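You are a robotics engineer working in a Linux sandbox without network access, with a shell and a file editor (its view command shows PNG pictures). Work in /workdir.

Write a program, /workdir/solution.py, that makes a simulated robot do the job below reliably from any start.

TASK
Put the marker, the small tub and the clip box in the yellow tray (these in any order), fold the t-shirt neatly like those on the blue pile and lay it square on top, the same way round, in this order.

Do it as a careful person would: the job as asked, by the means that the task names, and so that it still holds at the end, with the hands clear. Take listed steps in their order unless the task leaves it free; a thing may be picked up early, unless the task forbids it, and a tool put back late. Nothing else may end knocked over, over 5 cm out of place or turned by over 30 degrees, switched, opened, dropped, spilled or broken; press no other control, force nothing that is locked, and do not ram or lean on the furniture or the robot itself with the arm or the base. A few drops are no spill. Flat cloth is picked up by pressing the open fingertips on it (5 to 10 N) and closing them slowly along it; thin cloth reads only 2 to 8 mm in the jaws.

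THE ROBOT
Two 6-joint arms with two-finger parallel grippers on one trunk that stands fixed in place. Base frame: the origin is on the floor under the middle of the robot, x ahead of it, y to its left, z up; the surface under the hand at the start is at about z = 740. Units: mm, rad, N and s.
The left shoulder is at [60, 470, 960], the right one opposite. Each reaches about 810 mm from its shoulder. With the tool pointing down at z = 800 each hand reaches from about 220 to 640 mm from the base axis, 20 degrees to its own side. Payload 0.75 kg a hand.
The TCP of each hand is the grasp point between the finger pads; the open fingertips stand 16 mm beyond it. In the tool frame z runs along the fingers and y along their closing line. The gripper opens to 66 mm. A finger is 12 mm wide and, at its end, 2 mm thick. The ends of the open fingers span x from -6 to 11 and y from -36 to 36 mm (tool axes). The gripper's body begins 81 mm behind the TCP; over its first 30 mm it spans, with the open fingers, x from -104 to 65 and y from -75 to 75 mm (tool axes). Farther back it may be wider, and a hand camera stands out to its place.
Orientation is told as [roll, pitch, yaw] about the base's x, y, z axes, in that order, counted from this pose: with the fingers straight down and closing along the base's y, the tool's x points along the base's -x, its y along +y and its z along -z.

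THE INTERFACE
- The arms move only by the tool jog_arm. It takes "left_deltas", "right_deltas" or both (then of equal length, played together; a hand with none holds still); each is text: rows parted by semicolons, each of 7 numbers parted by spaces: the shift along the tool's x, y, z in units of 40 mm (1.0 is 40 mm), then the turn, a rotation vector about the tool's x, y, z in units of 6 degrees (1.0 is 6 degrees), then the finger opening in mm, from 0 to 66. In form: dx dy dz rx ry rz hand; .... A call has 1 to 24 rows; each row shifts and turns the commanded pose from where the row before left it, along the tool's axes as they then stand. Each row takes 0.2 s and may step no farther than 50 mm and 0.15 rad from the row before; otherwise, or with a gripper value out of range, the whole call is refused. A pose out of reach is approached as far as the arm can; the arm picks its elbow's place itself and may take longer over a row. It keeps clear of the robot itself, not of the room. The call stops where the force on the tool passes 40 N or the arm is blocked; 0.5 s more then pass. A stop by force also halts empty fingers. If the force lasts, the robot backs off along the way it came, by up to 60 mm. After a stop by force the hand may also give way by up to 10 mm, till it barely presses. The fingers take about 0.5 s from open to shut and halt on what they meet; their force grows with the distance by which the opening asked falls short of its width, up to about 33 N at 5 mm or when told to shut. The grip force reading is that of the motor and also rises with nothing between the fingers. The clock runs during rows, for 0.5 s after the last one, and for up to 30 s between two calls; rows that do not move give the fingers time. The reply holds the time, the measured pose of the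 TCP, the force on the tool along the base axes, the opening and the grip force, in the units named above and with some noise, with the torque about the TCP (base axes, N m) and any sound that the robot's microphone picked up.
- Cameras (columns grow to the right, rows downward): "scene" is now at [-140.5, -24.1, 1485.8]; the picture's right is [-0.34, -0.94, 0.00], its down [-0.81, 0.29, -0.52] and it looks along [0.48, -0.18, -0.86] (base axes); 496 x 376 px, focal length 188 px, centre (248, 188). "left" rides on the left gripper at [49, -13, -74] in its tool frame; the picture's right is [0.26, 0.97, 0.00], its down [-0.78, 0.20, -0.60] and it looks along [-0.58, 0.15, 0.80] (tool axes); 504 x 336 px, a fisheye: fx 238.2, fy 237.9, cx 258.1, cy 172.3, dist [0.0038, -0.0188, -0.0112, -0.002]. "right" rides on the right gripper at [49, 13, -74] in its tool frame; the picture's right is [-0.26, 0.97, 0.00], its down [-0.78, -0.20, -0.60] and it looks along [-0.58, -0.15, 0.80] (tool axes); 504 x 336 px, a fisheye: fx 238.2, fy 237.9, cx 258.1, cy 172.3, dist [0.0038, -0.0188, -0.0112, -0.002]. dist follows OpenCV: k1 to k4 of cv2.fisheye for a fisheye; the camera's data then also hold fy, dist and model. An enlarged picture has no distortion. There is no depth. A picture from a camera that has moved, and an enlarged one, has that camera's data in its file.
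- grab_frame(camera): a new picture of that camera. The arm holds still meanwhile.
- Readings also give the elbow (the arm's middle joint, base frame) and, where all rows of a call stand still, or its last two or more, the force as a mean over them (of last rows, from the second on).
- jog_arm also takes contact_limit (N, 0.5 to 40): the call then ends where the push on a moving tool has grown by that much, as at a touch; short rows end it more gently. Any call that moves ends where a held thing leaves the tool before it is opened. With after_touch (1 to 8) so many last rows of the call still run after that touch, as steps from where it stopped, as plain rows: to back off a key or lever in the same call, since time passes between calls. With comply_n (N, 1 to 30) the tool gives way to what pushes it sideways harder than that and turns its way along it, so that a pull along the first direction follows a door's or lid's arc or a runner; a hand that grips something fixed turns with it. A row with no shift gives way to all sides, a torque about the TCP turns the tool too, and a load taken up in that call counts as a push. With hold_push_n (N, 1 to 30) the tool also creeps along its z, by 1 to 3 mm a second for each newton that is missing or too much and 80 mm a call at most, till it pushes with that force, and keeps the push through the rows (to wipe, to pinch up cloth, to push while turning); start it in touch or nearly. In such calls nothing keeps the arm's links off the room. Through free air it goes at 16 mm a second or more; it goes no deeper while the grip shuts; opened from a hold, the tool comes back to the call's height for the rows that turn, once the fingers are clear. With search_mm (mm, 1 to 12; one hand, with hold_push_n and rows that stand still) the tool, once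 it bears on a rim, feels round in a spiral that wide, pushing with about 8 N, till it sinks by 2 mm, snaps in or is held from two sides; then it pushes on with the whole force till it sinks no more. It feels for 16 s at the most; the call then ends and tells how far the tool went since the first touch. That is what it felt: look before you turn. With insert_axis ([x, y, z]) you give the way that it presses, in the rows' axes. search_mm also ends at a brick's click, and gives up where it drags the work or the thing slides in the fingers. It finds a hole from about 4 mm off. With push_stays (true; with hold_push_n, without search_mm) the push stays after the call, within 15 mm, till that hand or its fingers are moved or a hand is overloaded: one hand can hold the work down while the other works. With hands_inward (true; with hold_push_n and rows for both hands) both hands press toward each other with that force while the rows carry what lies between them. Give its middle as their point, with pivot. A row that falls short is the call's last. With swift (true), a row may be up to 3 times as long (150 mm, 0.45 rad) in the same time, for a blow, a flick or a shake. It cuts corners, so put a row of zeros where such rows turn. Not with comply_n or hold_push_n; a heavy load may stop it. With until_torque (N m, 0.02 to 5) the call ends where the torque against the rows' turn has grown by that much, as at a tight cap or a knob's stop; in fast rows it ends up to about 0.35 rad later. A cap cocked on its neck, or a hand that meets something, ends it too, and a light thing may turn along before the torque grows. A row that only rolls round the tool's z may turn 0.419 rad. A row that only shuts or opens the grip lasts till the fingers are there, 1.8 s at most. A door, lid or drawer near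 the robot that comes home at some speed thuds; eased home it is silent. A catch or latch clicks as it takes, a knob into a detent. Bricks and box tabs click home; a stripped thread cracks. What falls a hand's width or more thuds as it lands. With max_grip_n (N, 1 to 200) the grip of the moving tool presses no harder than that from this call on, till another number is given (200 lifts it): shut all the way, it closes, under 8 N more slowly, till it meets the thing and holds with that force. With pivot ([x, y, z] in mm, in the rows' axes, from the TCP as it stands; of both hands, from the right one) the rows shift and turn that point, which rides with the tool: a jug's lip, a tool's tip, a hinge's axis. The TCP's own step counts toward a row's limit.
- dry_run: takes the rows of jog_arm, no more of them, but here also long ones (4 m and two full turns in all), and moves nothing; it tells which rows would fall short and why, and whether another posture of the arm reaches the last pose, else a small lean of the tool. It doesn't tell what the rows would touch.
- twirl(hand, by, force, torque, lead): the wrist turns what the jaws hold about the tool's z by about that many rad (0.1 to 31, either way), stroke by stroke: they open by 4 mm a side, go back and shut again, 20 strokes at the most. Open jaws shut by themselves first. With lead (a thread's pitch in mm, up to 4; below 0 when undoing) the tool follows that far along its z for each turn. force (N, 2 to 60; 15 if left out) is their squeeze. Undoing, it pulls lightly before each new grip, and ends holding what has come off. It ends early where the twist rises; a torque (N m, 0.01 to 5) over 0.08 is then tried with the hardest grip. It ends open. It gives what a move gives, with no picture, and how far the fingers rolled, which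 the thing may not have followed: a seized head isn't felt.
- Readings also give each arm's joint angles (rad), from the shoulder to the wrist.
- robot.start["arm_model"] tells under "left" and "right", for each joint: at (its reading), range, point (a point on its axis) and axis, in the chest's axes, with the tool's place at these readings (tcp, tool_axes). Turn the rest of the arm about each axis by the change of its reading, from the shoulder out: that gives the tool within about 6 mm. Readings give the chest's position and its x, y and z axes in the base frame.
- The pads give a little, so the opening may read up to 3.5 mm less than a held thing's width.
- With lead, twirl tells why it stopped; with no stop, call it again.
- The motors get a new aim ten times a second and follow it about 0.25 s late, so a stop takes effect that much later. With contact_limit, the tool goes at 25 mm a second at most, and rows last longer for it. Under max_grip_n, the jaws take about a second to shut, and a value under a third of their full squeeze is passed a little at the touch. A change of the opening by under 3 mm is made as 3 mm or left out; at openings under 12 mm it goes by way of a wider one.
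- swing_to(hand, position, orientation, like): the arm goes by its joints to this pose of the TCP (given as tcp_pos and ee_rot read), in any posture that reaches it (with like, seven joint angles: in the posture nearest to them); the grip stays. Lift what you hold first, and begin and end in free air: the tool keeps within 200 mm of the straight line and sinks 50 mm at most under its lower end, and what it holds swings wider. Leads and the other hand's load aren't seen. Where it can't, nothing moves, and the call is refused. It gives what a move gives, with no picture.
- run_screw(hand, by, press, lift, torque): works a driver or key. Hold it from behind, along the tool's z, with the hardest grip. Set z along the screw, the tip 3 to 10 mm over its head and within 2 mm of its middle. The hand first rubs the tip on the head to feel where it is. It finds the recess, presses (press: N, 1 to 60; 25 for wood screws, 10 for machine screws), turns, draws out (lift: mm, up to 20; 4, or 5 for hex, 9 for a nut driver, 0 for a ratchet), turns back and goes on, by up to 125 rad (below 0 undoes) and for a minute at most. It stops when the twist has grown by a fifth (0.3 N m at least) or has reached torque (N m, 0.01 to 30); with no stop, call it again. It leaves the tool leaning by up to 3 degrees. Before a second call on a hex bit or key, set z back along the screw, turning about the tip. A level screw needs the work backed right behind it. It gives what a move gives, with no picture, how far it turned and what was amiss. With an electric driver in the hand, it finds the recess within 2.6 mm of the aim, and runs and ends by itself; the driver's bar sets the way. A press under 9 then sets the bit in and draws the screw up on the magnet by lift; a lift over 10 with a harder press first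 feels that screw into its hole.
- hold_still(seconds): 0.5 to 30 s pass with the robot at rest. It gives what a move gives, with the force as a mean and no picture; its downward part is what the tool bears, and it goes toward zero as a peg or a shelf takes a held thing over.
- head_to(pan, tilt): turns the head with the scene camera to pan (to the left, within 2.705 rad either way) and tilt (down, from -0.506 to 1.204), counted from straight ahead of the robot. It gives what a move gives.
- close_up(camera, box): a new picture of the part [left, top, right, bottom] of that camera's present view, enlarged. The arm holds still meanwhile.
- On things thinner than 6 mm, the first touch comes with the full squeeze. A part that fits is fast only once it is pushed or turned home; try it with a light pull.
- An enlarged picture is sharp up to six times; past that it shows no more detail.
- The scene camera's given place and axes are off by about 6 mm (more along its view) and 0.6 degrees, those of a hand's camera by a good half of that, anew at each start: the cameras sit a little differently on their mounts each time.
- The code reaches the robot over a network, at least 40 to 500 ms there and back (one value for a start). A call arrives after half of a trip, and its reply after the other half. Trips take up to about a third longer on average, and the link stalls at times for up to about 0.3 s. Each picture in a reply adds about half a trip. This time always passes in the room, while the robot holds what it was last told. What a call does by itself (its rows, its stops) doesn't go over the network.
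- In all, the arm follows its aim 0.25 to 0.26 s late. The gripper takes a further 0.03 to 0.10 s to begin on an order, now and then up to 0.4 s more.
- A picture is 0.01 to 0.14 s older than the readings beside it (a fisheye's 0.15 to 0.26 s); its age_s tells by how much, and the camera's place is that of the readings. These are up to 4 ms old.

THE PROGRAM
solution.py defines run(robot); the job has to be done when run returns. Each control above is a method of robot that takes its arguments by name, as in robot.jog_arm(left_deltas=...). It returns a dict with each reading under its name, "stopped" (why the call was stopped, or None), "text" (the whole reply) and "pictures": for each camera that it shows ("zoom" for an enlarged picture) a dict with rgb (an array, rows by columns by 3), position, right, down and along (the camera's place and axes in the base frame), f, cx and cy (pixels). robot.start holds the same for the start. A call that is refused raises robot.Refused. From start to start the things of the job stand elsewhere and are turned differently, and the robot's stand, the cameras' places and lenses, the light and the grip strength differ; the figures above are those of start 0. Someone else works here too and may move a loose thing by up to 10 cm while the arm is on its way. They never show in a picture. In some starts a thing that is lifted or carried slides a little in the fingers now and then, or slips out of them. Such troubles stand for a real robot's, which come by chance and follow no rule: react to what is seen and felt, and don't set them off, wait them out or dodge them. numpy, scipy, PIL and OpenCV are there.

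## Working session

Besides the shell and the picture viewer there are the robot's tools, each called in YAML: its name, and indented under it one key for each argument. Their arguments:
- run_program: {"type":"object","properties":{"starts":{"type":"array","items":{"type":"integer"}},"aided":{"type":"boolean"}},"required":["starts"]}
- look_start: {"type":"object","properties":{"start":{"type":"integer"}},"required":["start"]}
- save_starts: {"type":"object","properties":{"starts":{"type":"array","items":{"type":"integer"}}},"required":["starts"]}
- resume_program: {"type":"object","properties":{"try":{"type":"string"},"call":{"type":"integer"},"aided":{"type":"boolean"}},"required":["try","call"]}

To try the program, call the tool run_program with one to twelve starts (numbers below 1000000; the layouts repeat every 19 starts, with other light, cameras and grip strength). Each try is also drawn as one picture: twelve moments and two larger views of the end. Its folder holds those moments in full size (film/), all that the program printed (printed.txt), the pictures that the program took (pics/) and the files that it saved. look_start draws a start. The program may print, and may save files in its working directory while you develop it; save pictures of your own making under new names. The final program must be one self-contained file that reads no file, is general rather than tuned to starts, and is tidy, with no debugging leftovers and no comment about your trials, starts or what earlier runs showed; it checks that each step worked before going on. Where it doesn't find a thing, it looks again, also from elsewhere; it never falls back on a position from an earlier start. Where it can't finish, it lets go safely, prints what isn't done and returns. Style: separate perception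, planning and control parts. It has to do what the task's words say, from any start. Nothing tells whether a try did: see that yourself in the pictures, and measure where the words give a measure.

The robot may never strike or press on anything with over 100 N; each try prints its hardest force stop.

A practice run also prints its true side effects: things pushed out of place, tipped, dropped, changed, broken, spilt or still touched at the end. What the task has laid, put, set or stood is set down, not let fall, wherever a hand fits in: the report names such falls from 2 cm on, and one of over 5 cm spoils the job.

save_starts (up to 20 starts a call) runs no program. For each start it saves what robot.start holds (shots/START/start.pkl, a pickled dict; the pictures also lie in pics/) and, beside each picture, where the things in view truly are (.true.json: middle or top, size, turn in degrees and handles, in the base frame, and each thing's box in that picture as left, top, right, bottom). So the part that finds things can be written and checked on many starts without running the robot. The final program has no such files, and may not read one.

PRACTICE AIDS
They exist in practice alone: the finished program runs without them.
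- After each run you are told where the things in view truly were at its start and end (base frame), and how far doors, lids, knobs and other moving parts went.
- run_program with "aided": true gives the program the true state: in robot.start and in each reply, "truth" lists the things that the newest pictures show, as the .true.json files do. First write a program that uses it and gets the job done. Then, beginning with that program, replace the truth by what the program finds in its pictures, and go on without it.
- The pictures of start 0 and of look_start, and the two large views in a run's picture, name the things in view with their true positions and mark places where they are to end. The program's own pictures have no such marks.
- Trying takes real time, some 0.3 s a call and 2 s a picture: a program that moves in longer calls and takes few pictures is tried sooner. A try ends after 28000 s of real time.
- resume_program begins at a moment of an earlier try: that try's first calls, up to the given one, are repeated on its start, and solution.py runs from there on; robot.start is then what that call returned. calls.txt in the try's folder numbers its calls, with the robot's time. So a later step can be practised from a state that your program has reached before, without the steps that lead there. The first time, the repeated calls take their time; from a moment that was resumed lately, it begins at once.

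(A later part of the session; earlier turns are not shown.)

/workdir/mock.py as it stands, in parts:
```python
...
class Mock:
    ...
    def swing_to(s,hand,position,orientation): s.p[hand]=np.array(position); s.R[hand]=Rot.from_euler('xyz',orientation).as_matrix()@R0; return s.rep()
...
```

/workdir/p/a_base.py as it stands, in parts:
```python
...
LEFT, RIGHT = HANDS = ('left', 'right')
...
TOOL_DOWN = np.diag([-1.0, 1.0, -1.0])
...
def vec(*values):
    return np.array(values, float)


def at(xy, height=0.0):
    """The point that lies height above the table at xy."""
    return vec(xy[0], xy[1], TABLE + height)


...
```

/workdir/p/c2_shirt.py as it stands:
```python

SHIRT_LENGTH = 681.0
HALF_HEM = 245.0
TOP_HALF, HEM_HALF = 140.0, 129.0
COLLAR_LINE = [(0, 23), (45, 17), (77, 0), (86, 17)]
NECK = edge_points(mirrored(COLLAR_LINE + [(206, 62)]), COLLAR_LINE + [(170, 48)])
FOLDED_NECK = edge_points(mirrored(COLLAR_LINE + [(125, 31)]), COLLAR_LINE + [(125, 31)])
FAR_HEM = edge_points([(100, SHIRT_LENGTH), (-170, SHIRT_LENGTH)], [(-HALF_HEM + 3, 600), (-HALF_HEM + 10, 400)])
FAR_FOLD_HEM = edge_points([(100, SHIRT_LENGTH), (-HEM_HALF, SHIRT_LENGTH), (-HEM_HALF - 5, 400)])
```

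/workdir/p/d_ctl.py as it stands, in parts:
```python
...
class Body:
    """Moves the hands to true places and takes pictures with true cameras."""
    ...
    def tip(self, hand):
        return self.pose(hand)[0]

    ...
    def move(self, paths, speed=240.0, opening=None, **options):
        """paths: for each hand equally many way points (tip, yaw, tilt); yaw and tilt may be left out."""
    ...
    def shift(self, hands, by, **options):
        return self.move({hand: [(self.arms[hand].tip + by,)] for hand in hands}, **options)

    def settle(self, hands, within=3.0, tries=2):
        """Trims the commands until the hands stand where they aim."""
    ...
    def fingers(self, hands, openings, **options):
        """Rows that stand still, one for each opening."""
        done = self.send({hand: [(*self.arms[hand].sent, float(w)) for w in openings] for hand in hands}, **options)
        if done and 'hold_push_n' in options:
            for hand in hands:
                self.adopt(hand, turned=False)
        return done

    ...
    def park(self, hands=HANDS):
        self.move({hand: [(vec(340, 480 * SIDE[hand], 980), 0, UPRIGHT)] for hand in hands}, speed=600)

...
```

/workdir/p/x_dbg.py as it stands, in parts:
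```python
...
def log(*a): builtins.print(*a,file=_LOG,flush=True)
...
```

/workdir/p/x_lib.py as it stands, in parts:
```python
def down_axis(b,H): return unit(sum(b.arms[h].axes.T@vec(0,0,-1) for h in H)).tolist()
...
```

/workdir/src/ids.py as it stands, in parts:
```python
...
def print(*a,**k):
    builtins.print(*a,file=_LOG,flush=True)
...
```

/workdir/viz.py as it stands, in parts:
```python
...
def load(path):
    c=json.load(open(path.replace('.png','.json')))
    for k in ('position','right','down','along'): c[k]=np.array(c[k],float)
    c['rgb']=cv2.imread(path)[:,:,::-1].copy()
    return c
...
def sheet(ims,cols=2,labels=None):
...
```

View /workdir/tmp/a.png

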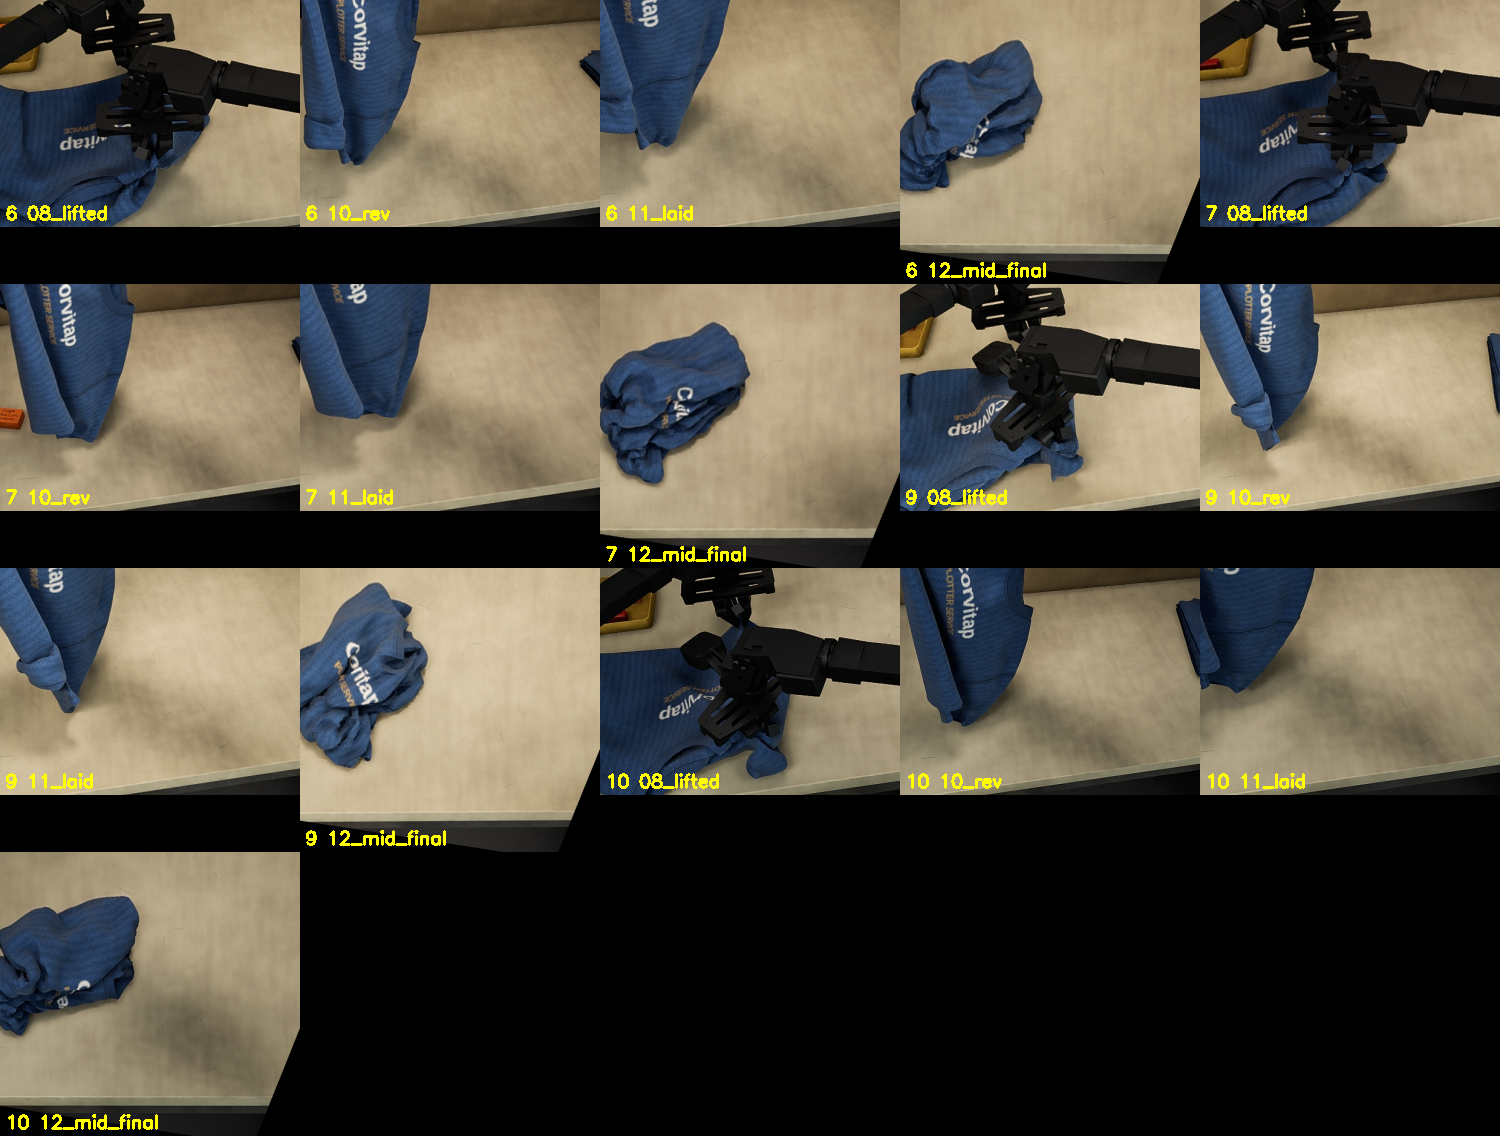

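```bash
cd /workdir && for s in 6 7 9 10; do grep -h "PINCH\|VARIANT\|^hem\|FOLD" runs/015_start$s/log.txt | tr -d "[]()'," | tr '\n' '|'; echo; grep "out of reach" runs/015_start$s/log.txt | sed 's/.*out of reach/oor/' | head -2 | cut -c1-300; done; python3 - <<'E'
import cv2,numpy as np
from viz import sheet
ims=[];lab=[]
for s in (7,10):
    for n in ('m02_top_B1','m03_shang','m04_mid_half'):
        im=cv2.imread(f'runs/015_start{s}/{n}.png')
        if 'B1' in n: im=im[60:480,360:660]
        if 'half' in n: im=im[260:]
        k=min(500/im.shape[1],560/im.shape[0]); ims.append(cv2.resize(im,None,fx=k,fy=k,interpolation=cv2.INTER_CUBIC)); lab.append(f'{s} {n}')
cv2.imwrite('tmp/a.png',sheet(ims,3,lab))
E
grep -h "## shang\|## B1" runs/015_start{6,7,9,10}/log.txt | sed "s/.*'top_z'/top_z/" | cut -c1-300; python3 -c "
import pickle;s=pickle.load(open('shots/0/start.pkl','rb'))
for j in s['arm_model']['left']['joints'] if 'joints' in s['arm_model']['left'] else s['arm_model']['left'].items(): print(j)"
```

```text
VARIANT 150 1|PINCH left 4.2 27.7 right 3.2 29.8|PINCH left 2.9 29.9 right 2.2 29.7|hem 50.0|FOLD 100 282 120 282 140 280 160 276 180 266|PINCH right 5.8 19.6 left 8.6 28.5|
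oor, approached as far as the arm can', 'row 2 (row 2: joint 2 at its end (1 is at the shoulder); short by 0.0 mm and 0.0 rad)')
oor, approached as far as the arm can', 'row 3 (row 3: joint 6 at its end (1 is at the shoulder); short by 6.0 mm and 0.052 rad)')
VARIANT 185 1|PINCH left 4.2 26.7 right 3.8 28.2|PINCH left 3.1 28.2 right 2.4 6.0|hem 49.0|FOLD 100 297 120 298 140 298 160 295 180 294|PINCH right 5.2 28.2 left 7.3 23.3|
oor, approached as far as the arm can', 'row 3 (row 3: joint 6 at its end (1 is at the shoulder); short by 13.0 mm and 0.087 rad)')
oor, approached as far as the arm can', 'row 2 (row 2: joint 6 at its end (1 is at the shoulder); short by 17.0 mm and 0.035 rad)')
VARIANT 150 2|PINCH left 3.9 33.4 right 3.4 33.2|PINCH left 2.8 33.4 right 2.5 33.1|hem 37.0|FOLD 100 301 120 300 140 300 160 297 180 303|PINCH right 7.8 32.2 left 5.9 3.3|
oor, approached as far as the arm can', 'row 2 (row 2: joint 2 at its end (1 is at the shoulder); short by 0.0 mm and 0.0 rad)')
oor, approached as far as the arm can', 'row 4 (row 4: joint 6 at its end (1 is at the shoulder); short by 19.0 mm and 0.14 rad)')
VARIANT 185 2|PINCH left 4.1 32.4 right 3.7 33.3|PINCH left 3.0 33.0 right 3.3 10.6|hem 27.0|FOLD 100 314 120 313 140 314 160 314 180 312|PINCH right 7.8 7.8 left 6.3 26.2|
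oor, approached as far as the arm can', 'row 3 (row 3: joint 6 at its end (1 is at the shoulder); short by 9.0 mm and 0.07 rad)')
oor, approached as far as the arm can', 'row 2 (row 2: joint 6 at its end (1 is at the shoulder); short by 27.0 mm and 0.035 rad)')
top_z: 781.0, 'own_corners': [[360.0, -448.0, 750.0], [737.0, -335.0, 757.0], [820.0, 161.0, 754.0], [227.0, 35.0, 631.0]], 'lies_open': 0.91, 'neck': [452.0, 230.0, 742.0]}
top_z: 1416.0, 'own_corners': [[410.0, 88.0, 756.0], [346.0, 367.0, 761.0], [286.0, 370.0, 1185.0], [289.0, 18.0, 1183.0]], 'lies_open': 0.1, 'neck': [305.0, 235.0, 1394.0]}
top_z: 780.0, 'own_corners': [[408.0, -409.0, 755.0], [730.0, -333.0, 757.0], [777.0, 180.0, 753.0], [225.0, 29.0, 637.0]], 'lies_open': 0.87, 'neck': [462.0, 218.0, 746.0]}
top_z: 1378.0, 'own_corners': [[395.0, 89.0, 754.0], [381.0, 449.0, 770.0], [282.0, 471.0, 1231.0], [318.0, -11.0, 1173.0]], 'lies_open': 0.13, 'neck': [280.0, 205.0, 1345.0]}
top_z: 768.0, 'own_corners': [[382.0, -442.0, 758.0], [729.0, -350.0, 750.0], [787.0, 166.0, 751.0], [226.0, 33.0, 633.0]], 'lies_open': 0.88, 'neck': [455.0, 229.0, 742.0]}
top_z: 1429.0, 'own_corners': [[340.0, 61.0, 772.0], [368.0, 335.0, 768.0], [309.0, 418.0, 1182.0], [296.0, 21.0, 1198.0]], 'lies_open': 0.11, 'neck': [306.0, 231.0, 1407.0]}
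top_z: 775.0, 'own_corners': [[376.0, -421.0, 763.0], [739.0, -323.0, 747.0], [788.0, 165.0, 752.0], [226.0, 11.0, 631.0]], 'lies_open': 0.86, 'neck': [446.0, 218.0, 742.0]}
top_z: 1390.0, 'own_corners': [[376.0, 43.0, 757.0], [384.0, 408.0, 764.0], [288.0, 431.0, 1205.0], [303.0, 29.0, 1204.0]], 'lies_open': 0.11, 'neck': [278.0, 226.0, 1359.0]}
('at', [0.699, 0.09285, 0.0, 1.41616, -0.00017, 1.64462, 0.69743])
('range', [[-3.05433, 3.05433], [-1.81514, 1.22173], [0.0, 0.0], [0.03491, 3.10669], [-3.05433, 3.05433], [-1.8326, 2.19911], [-3.05433, 3.05433]])
('point', [[60.0, 470.0, -48.1], [60.0, 470.0, 0.0], [60.0, 470.0, 0.0], [126.7, 413.9, 293.2], [279.5, 285.5, 305.5], [355.9, 221.3, 311.7], [354.9, 222.1, 207.0]])
('axis', [[0.0, 0.0, -1.0], [0.6434, 0.7655, 0.0], [0.0, 0.0, 0.0], [0.6434, 0.7655, 0.0], [-0.764, 0.6422, -0.0617], [0.6434, 0.7655, 0.0002], [0.0091, -0.0078, 0.9999]])
('slides', [False, False, False, False, False, False, False])
('tcp', [354.2, 222.8, 112.0])
('tool_axes', [[-1.0, 0.0008, 0.0083], [0.0008, 1.0, 0.0078], [-0.0083, 0.0078, -0.9999]])
```

View /workdir/tmp/a.png

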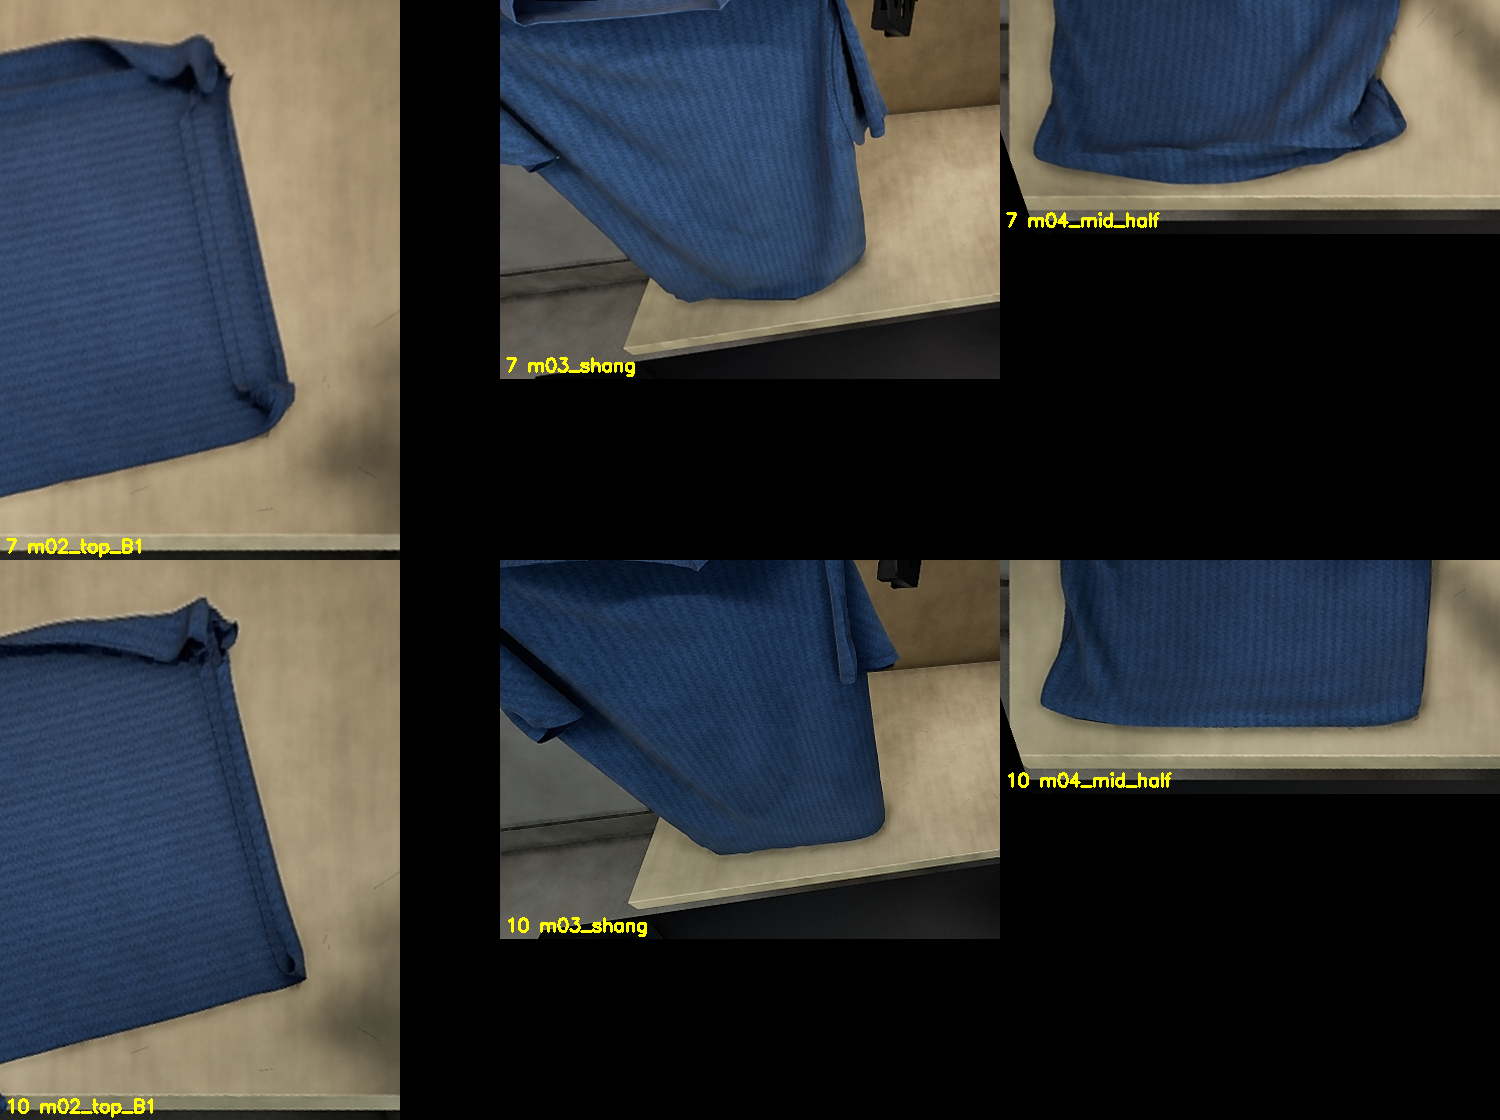

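```bash
cd /workdir && sed -n '108,119p' runs/015_start10/calls.txt | cut -c1-600; grep -h "stopped in" runs/*/log.txt | sed 's/.*stopped in/stopped in/' | sed 's/row [0-9]*//' | sort | uniq -c | sort -rn | head; grep -rl "hold_push" runs/00[2-7]*/printed.txt runs/00[2-7]*/log.txt 2>/dev/null | head; grep -h -i "command" runs/00*/printed.txt runs/00*/log.txt | cut -c1-400 | head
```

```text
108 168.5 s jog_arm
109 170.0 s jog_arm
110 176.1 s jog_arm
111 177.5 s jog_arm
112 182.9 s jog_arm
113 184.3 s jog_arm
114 184.7 s close_up
115 189.4 s jog_arm
116 189.8 s close_up
117 195.2 s jog_arm
118 196.7 s jog_arm
119 198.6 s jog_arm
    131 stopped in  (left hand): the force on the tool changed by as much as was asked; the commanded pose now lies on the row's line, as far along as the tool got
      6 stopped in  (right hand)', "the force on the tool changed by as much as was asked; the commanded pose now lies on the row's line, as far along as the tool got")]
      4 stopped in  (left hand): the force on the tool passed its limit at 40 N (the readings are from after the stop); the commanded pose is now the measured one
      2 stopped in  (left hand): the arm was blocked; the commanded pose is now the measured one
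      1 stopped in  (right hand): the force on the tool changed by as much as was asked; the commanded pose now lies on the row's line, as far along as the tool got 289.6
      1 stopped in  (right hand): the force on the tool changed by as much as was asked; the commanded pose now lies on the row's line, as far along as the tool got 265.4
      1 stopped in  (right hand): the force on the tool changed by as much as was asked; the commanded pose now lies on the row's line, as far along as the tool got 249.3
      1 stopped in  (right hand): the force on the tool changed by as much as was asked; the commanded pose now lies on the row's line, as far along as the tool got 241.9
      1 stopped in  (right hand): the force on the tool changed by as much as was asked; the commanded pose now lies on the row's line, as far along as the tool got 227.8
      1 stopped in  (right hand): the force on the tool changed by as much as was asked; the commanded pose now lies on the row's line, as far along as the tool got 222.4
[touch] t=10.0 real=9 stop=stopped in row 10 (right hand): the force on the tool changed by as much as was asked; the commanded pose now lies on the row's line, as far along as the tool got [('stopped in row 10 (right hand)', "the force on the tool changed by as much as was asked; the commanded pose now lies on the row's line, as far along as the tool got")]
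stopped in row 10 (right hand): the force on the tool changed by as much as was asked; the commanded pose now lies on the row's line, as far along as the tool got
[down] t=73.8 real=55 stop=stopped in row 6 (left hand): the force on the tool changed by as much as was asked; the commanded pose now lies on the row's line, as far along as the tool got [('stopped in row 6 (left hand)', "the force on the tool changed by as much as was asked; the commanded pose now lies on the row's line, as far along as the tool got")]
[pile top] t=101.2 real=74 stop=stopped in row 5 (right hand): the force on the tool changed by as much as was asked; the commanded pose now lies on the row's line, as far along as the tool got [('stopped in row 5 (right hand)', "the force on the tool changed by as much as was asked; the commanded pose now lies on the row's line, as far along as the tool got")]
[down] t=87.2 real=60 stop=stopped in row 4 (left hand): the force on the tool changed by as much as was asked; the commanded pose now lies on the row's line, as far along as the tool got [('stopped in row 4 (left hand)', "the force on the tool changed by as much as was asked; the commanded pose now lies on the row's line, as far along as the tool got")]
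[pile top] t=119.8 real=81 stop=stopped in row 5 (right hand): the force on the tool changed by as much as was asked; the commanded pose now lies on the row's line, as far along as the tool got [('stopped in row 5 (right hand)', "the force on the tool changed by as much as was asked; the commanded pose now lies on the row's line, as far along as the tool got")]
[down] t=59.7 real=46 stop=stopped in row 6 (left hand): the force on the tool changed by as much as was asked; the commanded pose now lies on the row's line, as far along as the tool got [('stopped in row 6 (left hand)', "the force on the tool changed by as much as was asked; the commanded pose now lies on the row's line, as far along as the tool got")]
[pile top] t=85.1 real=64 stop=stopped in row 4 (right hand): the force on the tool changed by as much as was asked; the commanded pose now lies on the row's line, as far along as the tool got [('stopped in row 4 (right hand)', "the force on the tool changed by as much as was asked; the commanded pose now lies on the row's line, as far along as the tool got")]
[touch] t=79.3 real=73 stop=stopped in row 7 (right hand): the force on the tool changed by as much as was asked; the commanded pose now lies on the row's line, as far along as the tool got [('stopped in row 7 (right hand)', "the force on the tool changed by as much as was asked; the commanded pose now lies on the row's line, as far along as the tool got")]
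[touch] t=79.1 real=76 stop=stopped in row 7 (right hand): the force on the tool changed by as much as was asked; the commanded pose now lies on the row's line, as far along as the tool got [('stopped in row 7 (right hand)', "the force on the tool changed by as much as was asked; the commanded pose now lies on the row's line, as far along as the tool got")]
```

```bash
cd /workdir && cat > p/x5.py <<'E'
def run(robot):
    b=Body(robot); b.park()
    H=HANDS
    P={LEFT:(640,400),RIGHT:(300,-560)}
    b.move({h:[(at(P[h],100),0),(at(P[h],30),0)] for h in H},opening=60); b.settle(H)
    b.move({h:[(at(P[h],2),)] for h in H},speed=100)
    log(b.state['text']); log([k for k in b.state])
    o=dict(hold_push_n=10,insert_axis=down_axis(b,H))
    b.fingers(H,[60]*3,**o); log(b.state['text'])
    b.fingers(H,[60]*3,**o); log(b.state['text'])
    b.fingers(H,[0,0],**o); log(b.state['text'])
    b.fingers(H,[0,0]); 
    b.shift(H,vec(0,0,30),speed=60)
    b.shift(H,vec(0,0,50),speed=60)
    r=b.robot.dry_run(left_deltas='0 0 0 0 0 0 0',right_deltas='0 0 0 0 0 0 0'); log(r['text'],[k for k in r])
    r=b.robot.dry_run(left_deltas='0 0 -30 0 0 0 0'); log(r['text'],[k for k in r])
    for h in H:
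        a=b.arms[h]; t=b.state['t']
        b.state=b.robot.swing_to(hand=h,position=a.sent[0].tolist(),orientation=Rotation.from_matrix(a.sent[1]@TOOL_DOWN).as_euler('xyz').tolist(),like=b.state[h+'_joint angles'])
        log(h,b.state['t']-t,b.tip(h)-a.tip,b.state['text'])
    b.shift(H,vec(0,0,50),speed=60)
    b.shift(H,vec(0,0,-50),speed=60)
E
./mk.sh a_base.py b_see.py b2_cloth.py c_plan.py c2_shirt.py d_ctl.py x_dbg.py x_lib.py x5.py
```

```text
(no output)
```

run_program:
  starts: [0]
  aided: true

```text
start 0: the program ran to its end; ended at 22 s after 17 calls; force stops 0; side effects: none; picture: runs/016_start0/film.png
truly, at the start (base frame, mm): marker middle [644.0, 165.0, 750.0], turned -50.0 degrees; yellow tray top [347.0, 167.0, 744.0], turned -89.0 degrees; small tub middle [491.0, 227.0, 763.0], turned -79.0 degrees; clip box middle [515.0, 84.0, 754.0], turned -105.0 degrees; work t-shirt middle [543.0, -171.0, 757.0], its own corners (two of the hem, then the upper outer ends) [[769.0, -450.0, 742.0], [291.0, -436.0, 742.0], [457.0, 14.0, 743.0], [637.0, -1.0, 741.0]], the middle of its top edge [566.0, -48.0, 776.0], 49% lying open; yellow tray middle [347.0, 167.0, 755.0], turned -89.0 degrees
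truly, at the end (base frame, mm): marker middle [644.0, 165.0, 750.0], turned -50.0 degrees; yellow tray top [347.0, 167.0, 744.0], turned -89.0 degrees; small tub middle [491.0, 227.0, 763.0], turned -79.0 degrees; clip box middle [515.0, 84.0, 754.0], turned -105.0 degrees; work t-shirt middle [543.0, -171.0, 757.0], its own corners (two of the hem, then the upper outer ends) [[769.0, -450.0, 742.0], [291.0, -436.0, 742.0], [457.0, 14.0, 743.0], [637.0, -1.0, 741.0]], the middle of its top edge [566.0, -48.0, 776.0], 49% lying open; folded blue t-shirt middle [508.0, -749.0, 769.0], turned -95.0 degrees; folded blue t-shirt middle [525.0, -752.0, 749.0], turned -97.0 degrees; yellow tray middle [347.0, 167.0, 755.0], turned -89.0 degrees
```

```bash
cd /workdir && sed 's/insert_axis[^}]*//' runs/016_start0/log.txt | grep -v "joint angles: \|elbow: \|chest\|head pan\|torque: \|ee_rot: \|finger_force: \|width: " | cut -c1-700
```

```text
  #1 t=1.4 r=1 n=3 {'swift': True} L[340. 478. 976.] e[-0. -2. -4.] a[-1.  1. -0.] F[ 5. -1.  1.] w65.9 R[ 341. -478.  973.] e[ 1.  2. -7.] a[1. 1. 0.] F[ 4. -0.  1.] w65.9 
  #2 t=4.1 r=2 n=10 {} L[642. 399. 783.] e[ 2. -1. 13.] a[-1. -0. -0.] F[1. 0. 1.] w60.0 R[ 300. -555.  772.] e[0. 5. 2.] a[ 1. -0.  0.] F[-2. -0.  2.] w60.0 
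  #3 t=5.1 r=3 n=1 {} L[641. 399. 770.] e[ 1. -1. -0.] a[-0. -0.  0.] F[3. 0. 2.] w60.0 R[ 300. -557.  767.] e[-0.  3. -3.] a[1. 0. 0.] F[-3.  2.  1.] w60.0 
  #4 t=6.0 r=4 n=1 {} R[ 299. -561.  768.] e[-1. -1. -2.] a[ 0.  1. -0.] F[-1.  0. -1.] w60.0 
  #5 t=7.2 r=4 n=2 {} L[640. 399. 742.] e[-0. -1. -0.] a[-0. -0.  0.] F[-1.  0.  6.] w59.9 R[ 299. -561.  743.] e[-1. -1.  1.] a[-0.  0. -0.] F[-3.  1.  1.] w60.0 
t: 7.2
left_tcp_pos: [639.9, 399.5, 757.5]
left_force: [-1.2, 0.4, 5.5]
right_tcp_pos: [301.5, -561.9, 759.1]
right_force: [-3.4, 1.3, 1.1]
left joints allow a turn about the tool's z of: [3.142, -2.793]
right joints allow a turn about the tool's z of: [3.316, -2.618]
  #6 t=8.5 r=5 n=3 {'hold_push_n': 10, '} L[640. 399. 741.] e[ 0. -1. -1.] a[-0. -0.  0.] F[-12.   2.  10.] w59.9 R[ 300. -562.  741.] e[ 0. -2. -1.] a[-0.  0. -1.] F[-8.  3. 24.] w59.5 
t: 8.5
left_tcp_pos: [640.3, 399.1, 757.3]
left_force: [-11.5, 2.2, 10.3]
left_mean force: [-7.02, 1.49, 8.29]
right_tcp_pos: [302.1, -562.5, 757.0]
right_force: [-7.6, 3.2, 23.8]
right_mean force: [-6.21, 2.11, 15.38]
left joints allow a turn about the tool's z of: [3.142, -2.793]
right joints allow a turn about the tool's z of: [3.316, -2.618]
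  #7 t=9.8 r=6 n=3 {'hold_push_n': 10, '} L[641. 399. 741.] e[ 0. -0. -0.] a[-0. -0. -0.] F[-12.   3.  13.] w59.7 R[ 300. -562.  741.] e[-0.  0.  0.] a[-0.  0. -1.] F[-3.  3. 11.] w59.7 
t: 9.8
left_tcp_pos: [640.6, 398.9, 757.3]
left_force: [-11.9, 2.9, 12.9]
left_mean force: [-11.48, 2.35, 12.52]
right_tcp_pos: [302.0, -562.3, 757.2]
right_force: [-2.9, 2.6, 10.9]
right_mean force: [-4.88, 2.68, 16.99]
left joints allow a turn about the tool's z of: [3.142, -2.793]
right joints allow a turn about the tool's z of: [3.316, -2.618]
  #8 t=11.6 r=7 n=2 {'hold_push_n': 10, '} L[641. 383. 740.] e[  0. -16.  -1.] a[-1. -1. -1.] F[-13.  -4.  12.] w0.0 R[ 300. -562.  740.] e[ 0. -1. -1.] a[-0.  0. -1.] F[-6.  1. 15.] w0.0 
t: 11.6
left_tcp_pos: [640.9, 383.3, 755.8]
left_force: [-13.0, -4.0, 12.5]
left_mean force: [-12.04, -3.89, 10.43]
right_tcp_pos: [302.1, -562.9, 756.3]
right_force: [-5.5, 0.9, 14.9]
right_mean force: [-3.53, 0.7, 6.08]
left joints allow a turn about the tool's z of: [3.142, -2.793]
right joints allow a turn about the tool's z of: [3.316, -2.618]
  #9 t=12.7 r=8 n=2 {} L[641. 383. 740.] e[0. 0. 0.] a[-1. -1. -1.] F[-13.  -3.  12.] w0.0 R[ 300. -562.  740.] e[ 0.  0. -0.] a[-0.  0. -1.] F[-6.  1. 17.] w0.0 
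  #10 t=14.1 r=9 n=3 {} L[633. 397. 740.] e[ -9.  14. -29.] a[0. 2. 0.] F[ 9. -1. -2.] w0.0 R[ 301. -563.  761.] e[  1.  -1. -10.] a[-0.  1. -1.] F[ 3. -1. -3.] w0.0 
  #11 t=15.8 r=10 n=5 {} L[630. 398. 785.] e[-11.  15. -35.] a[0. 3. 0.] F[ 6.  0. -2.] w0.0 R[ 295. -561.  810.] e[ -5.   2. -11.] a[ 0.  1. -1.] F[ 0.  0. -4.] w0.0 
every row is in reach ['stopped', 'text', 'every row is in reach', 'truth', 'pictures']
left hand would fall short: row 1 (row 1: the arm is stretched; short by 1100.0 mm and 0.0 rad; no clear posture reaches the last pose from here) ['stopped', 'text', 'left hand would fall short', 'truth', 'pictures']
left 1.5 [ -6.    1.4 -13. ] t: 17.3
left_tcp_pos: [635.5, 384.3, 822.8]
left_force: [-6.9, 1.3, -0.6]
right_tcp_pos: [296.4, -561.0, 826.4]
right_force: [-0.4, 0.5, -3.4]
right 1.0 [-5.1  1.  -7.6] t: 18.3
left_tcp_pos: [637.7, 384.2, 831.5]
left_force: [-10.0, 2.0, -0.4]
right_tcp_pos: [295.4, -561.0, 828.8]
right_force: [0.1, -1.3, -3.9]
  #16 t=20.0 r=12 n=5 {} L[635. 384. 843.] e[ -6.   1. -27.] a[1. 3. 0.] F[14. -2. -1.] w0.0 R[ 292. -560.  860.] e[ -8.   2. -10.] a[-1.  2. -1.] F[-0.  0. -3.] w0.0 
  #17 t=21.8 r=13 n=5 {} L[639. 383. 821.] e[-2. -0.  1.] a[1. 1. 0.] F[-5.  1.  0.] w0.0 R[ 300. -562.  822.] e[0. 1. 2.] a[-1.  0. -1.] F[ 1. -0.  2.] w0.0 
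```

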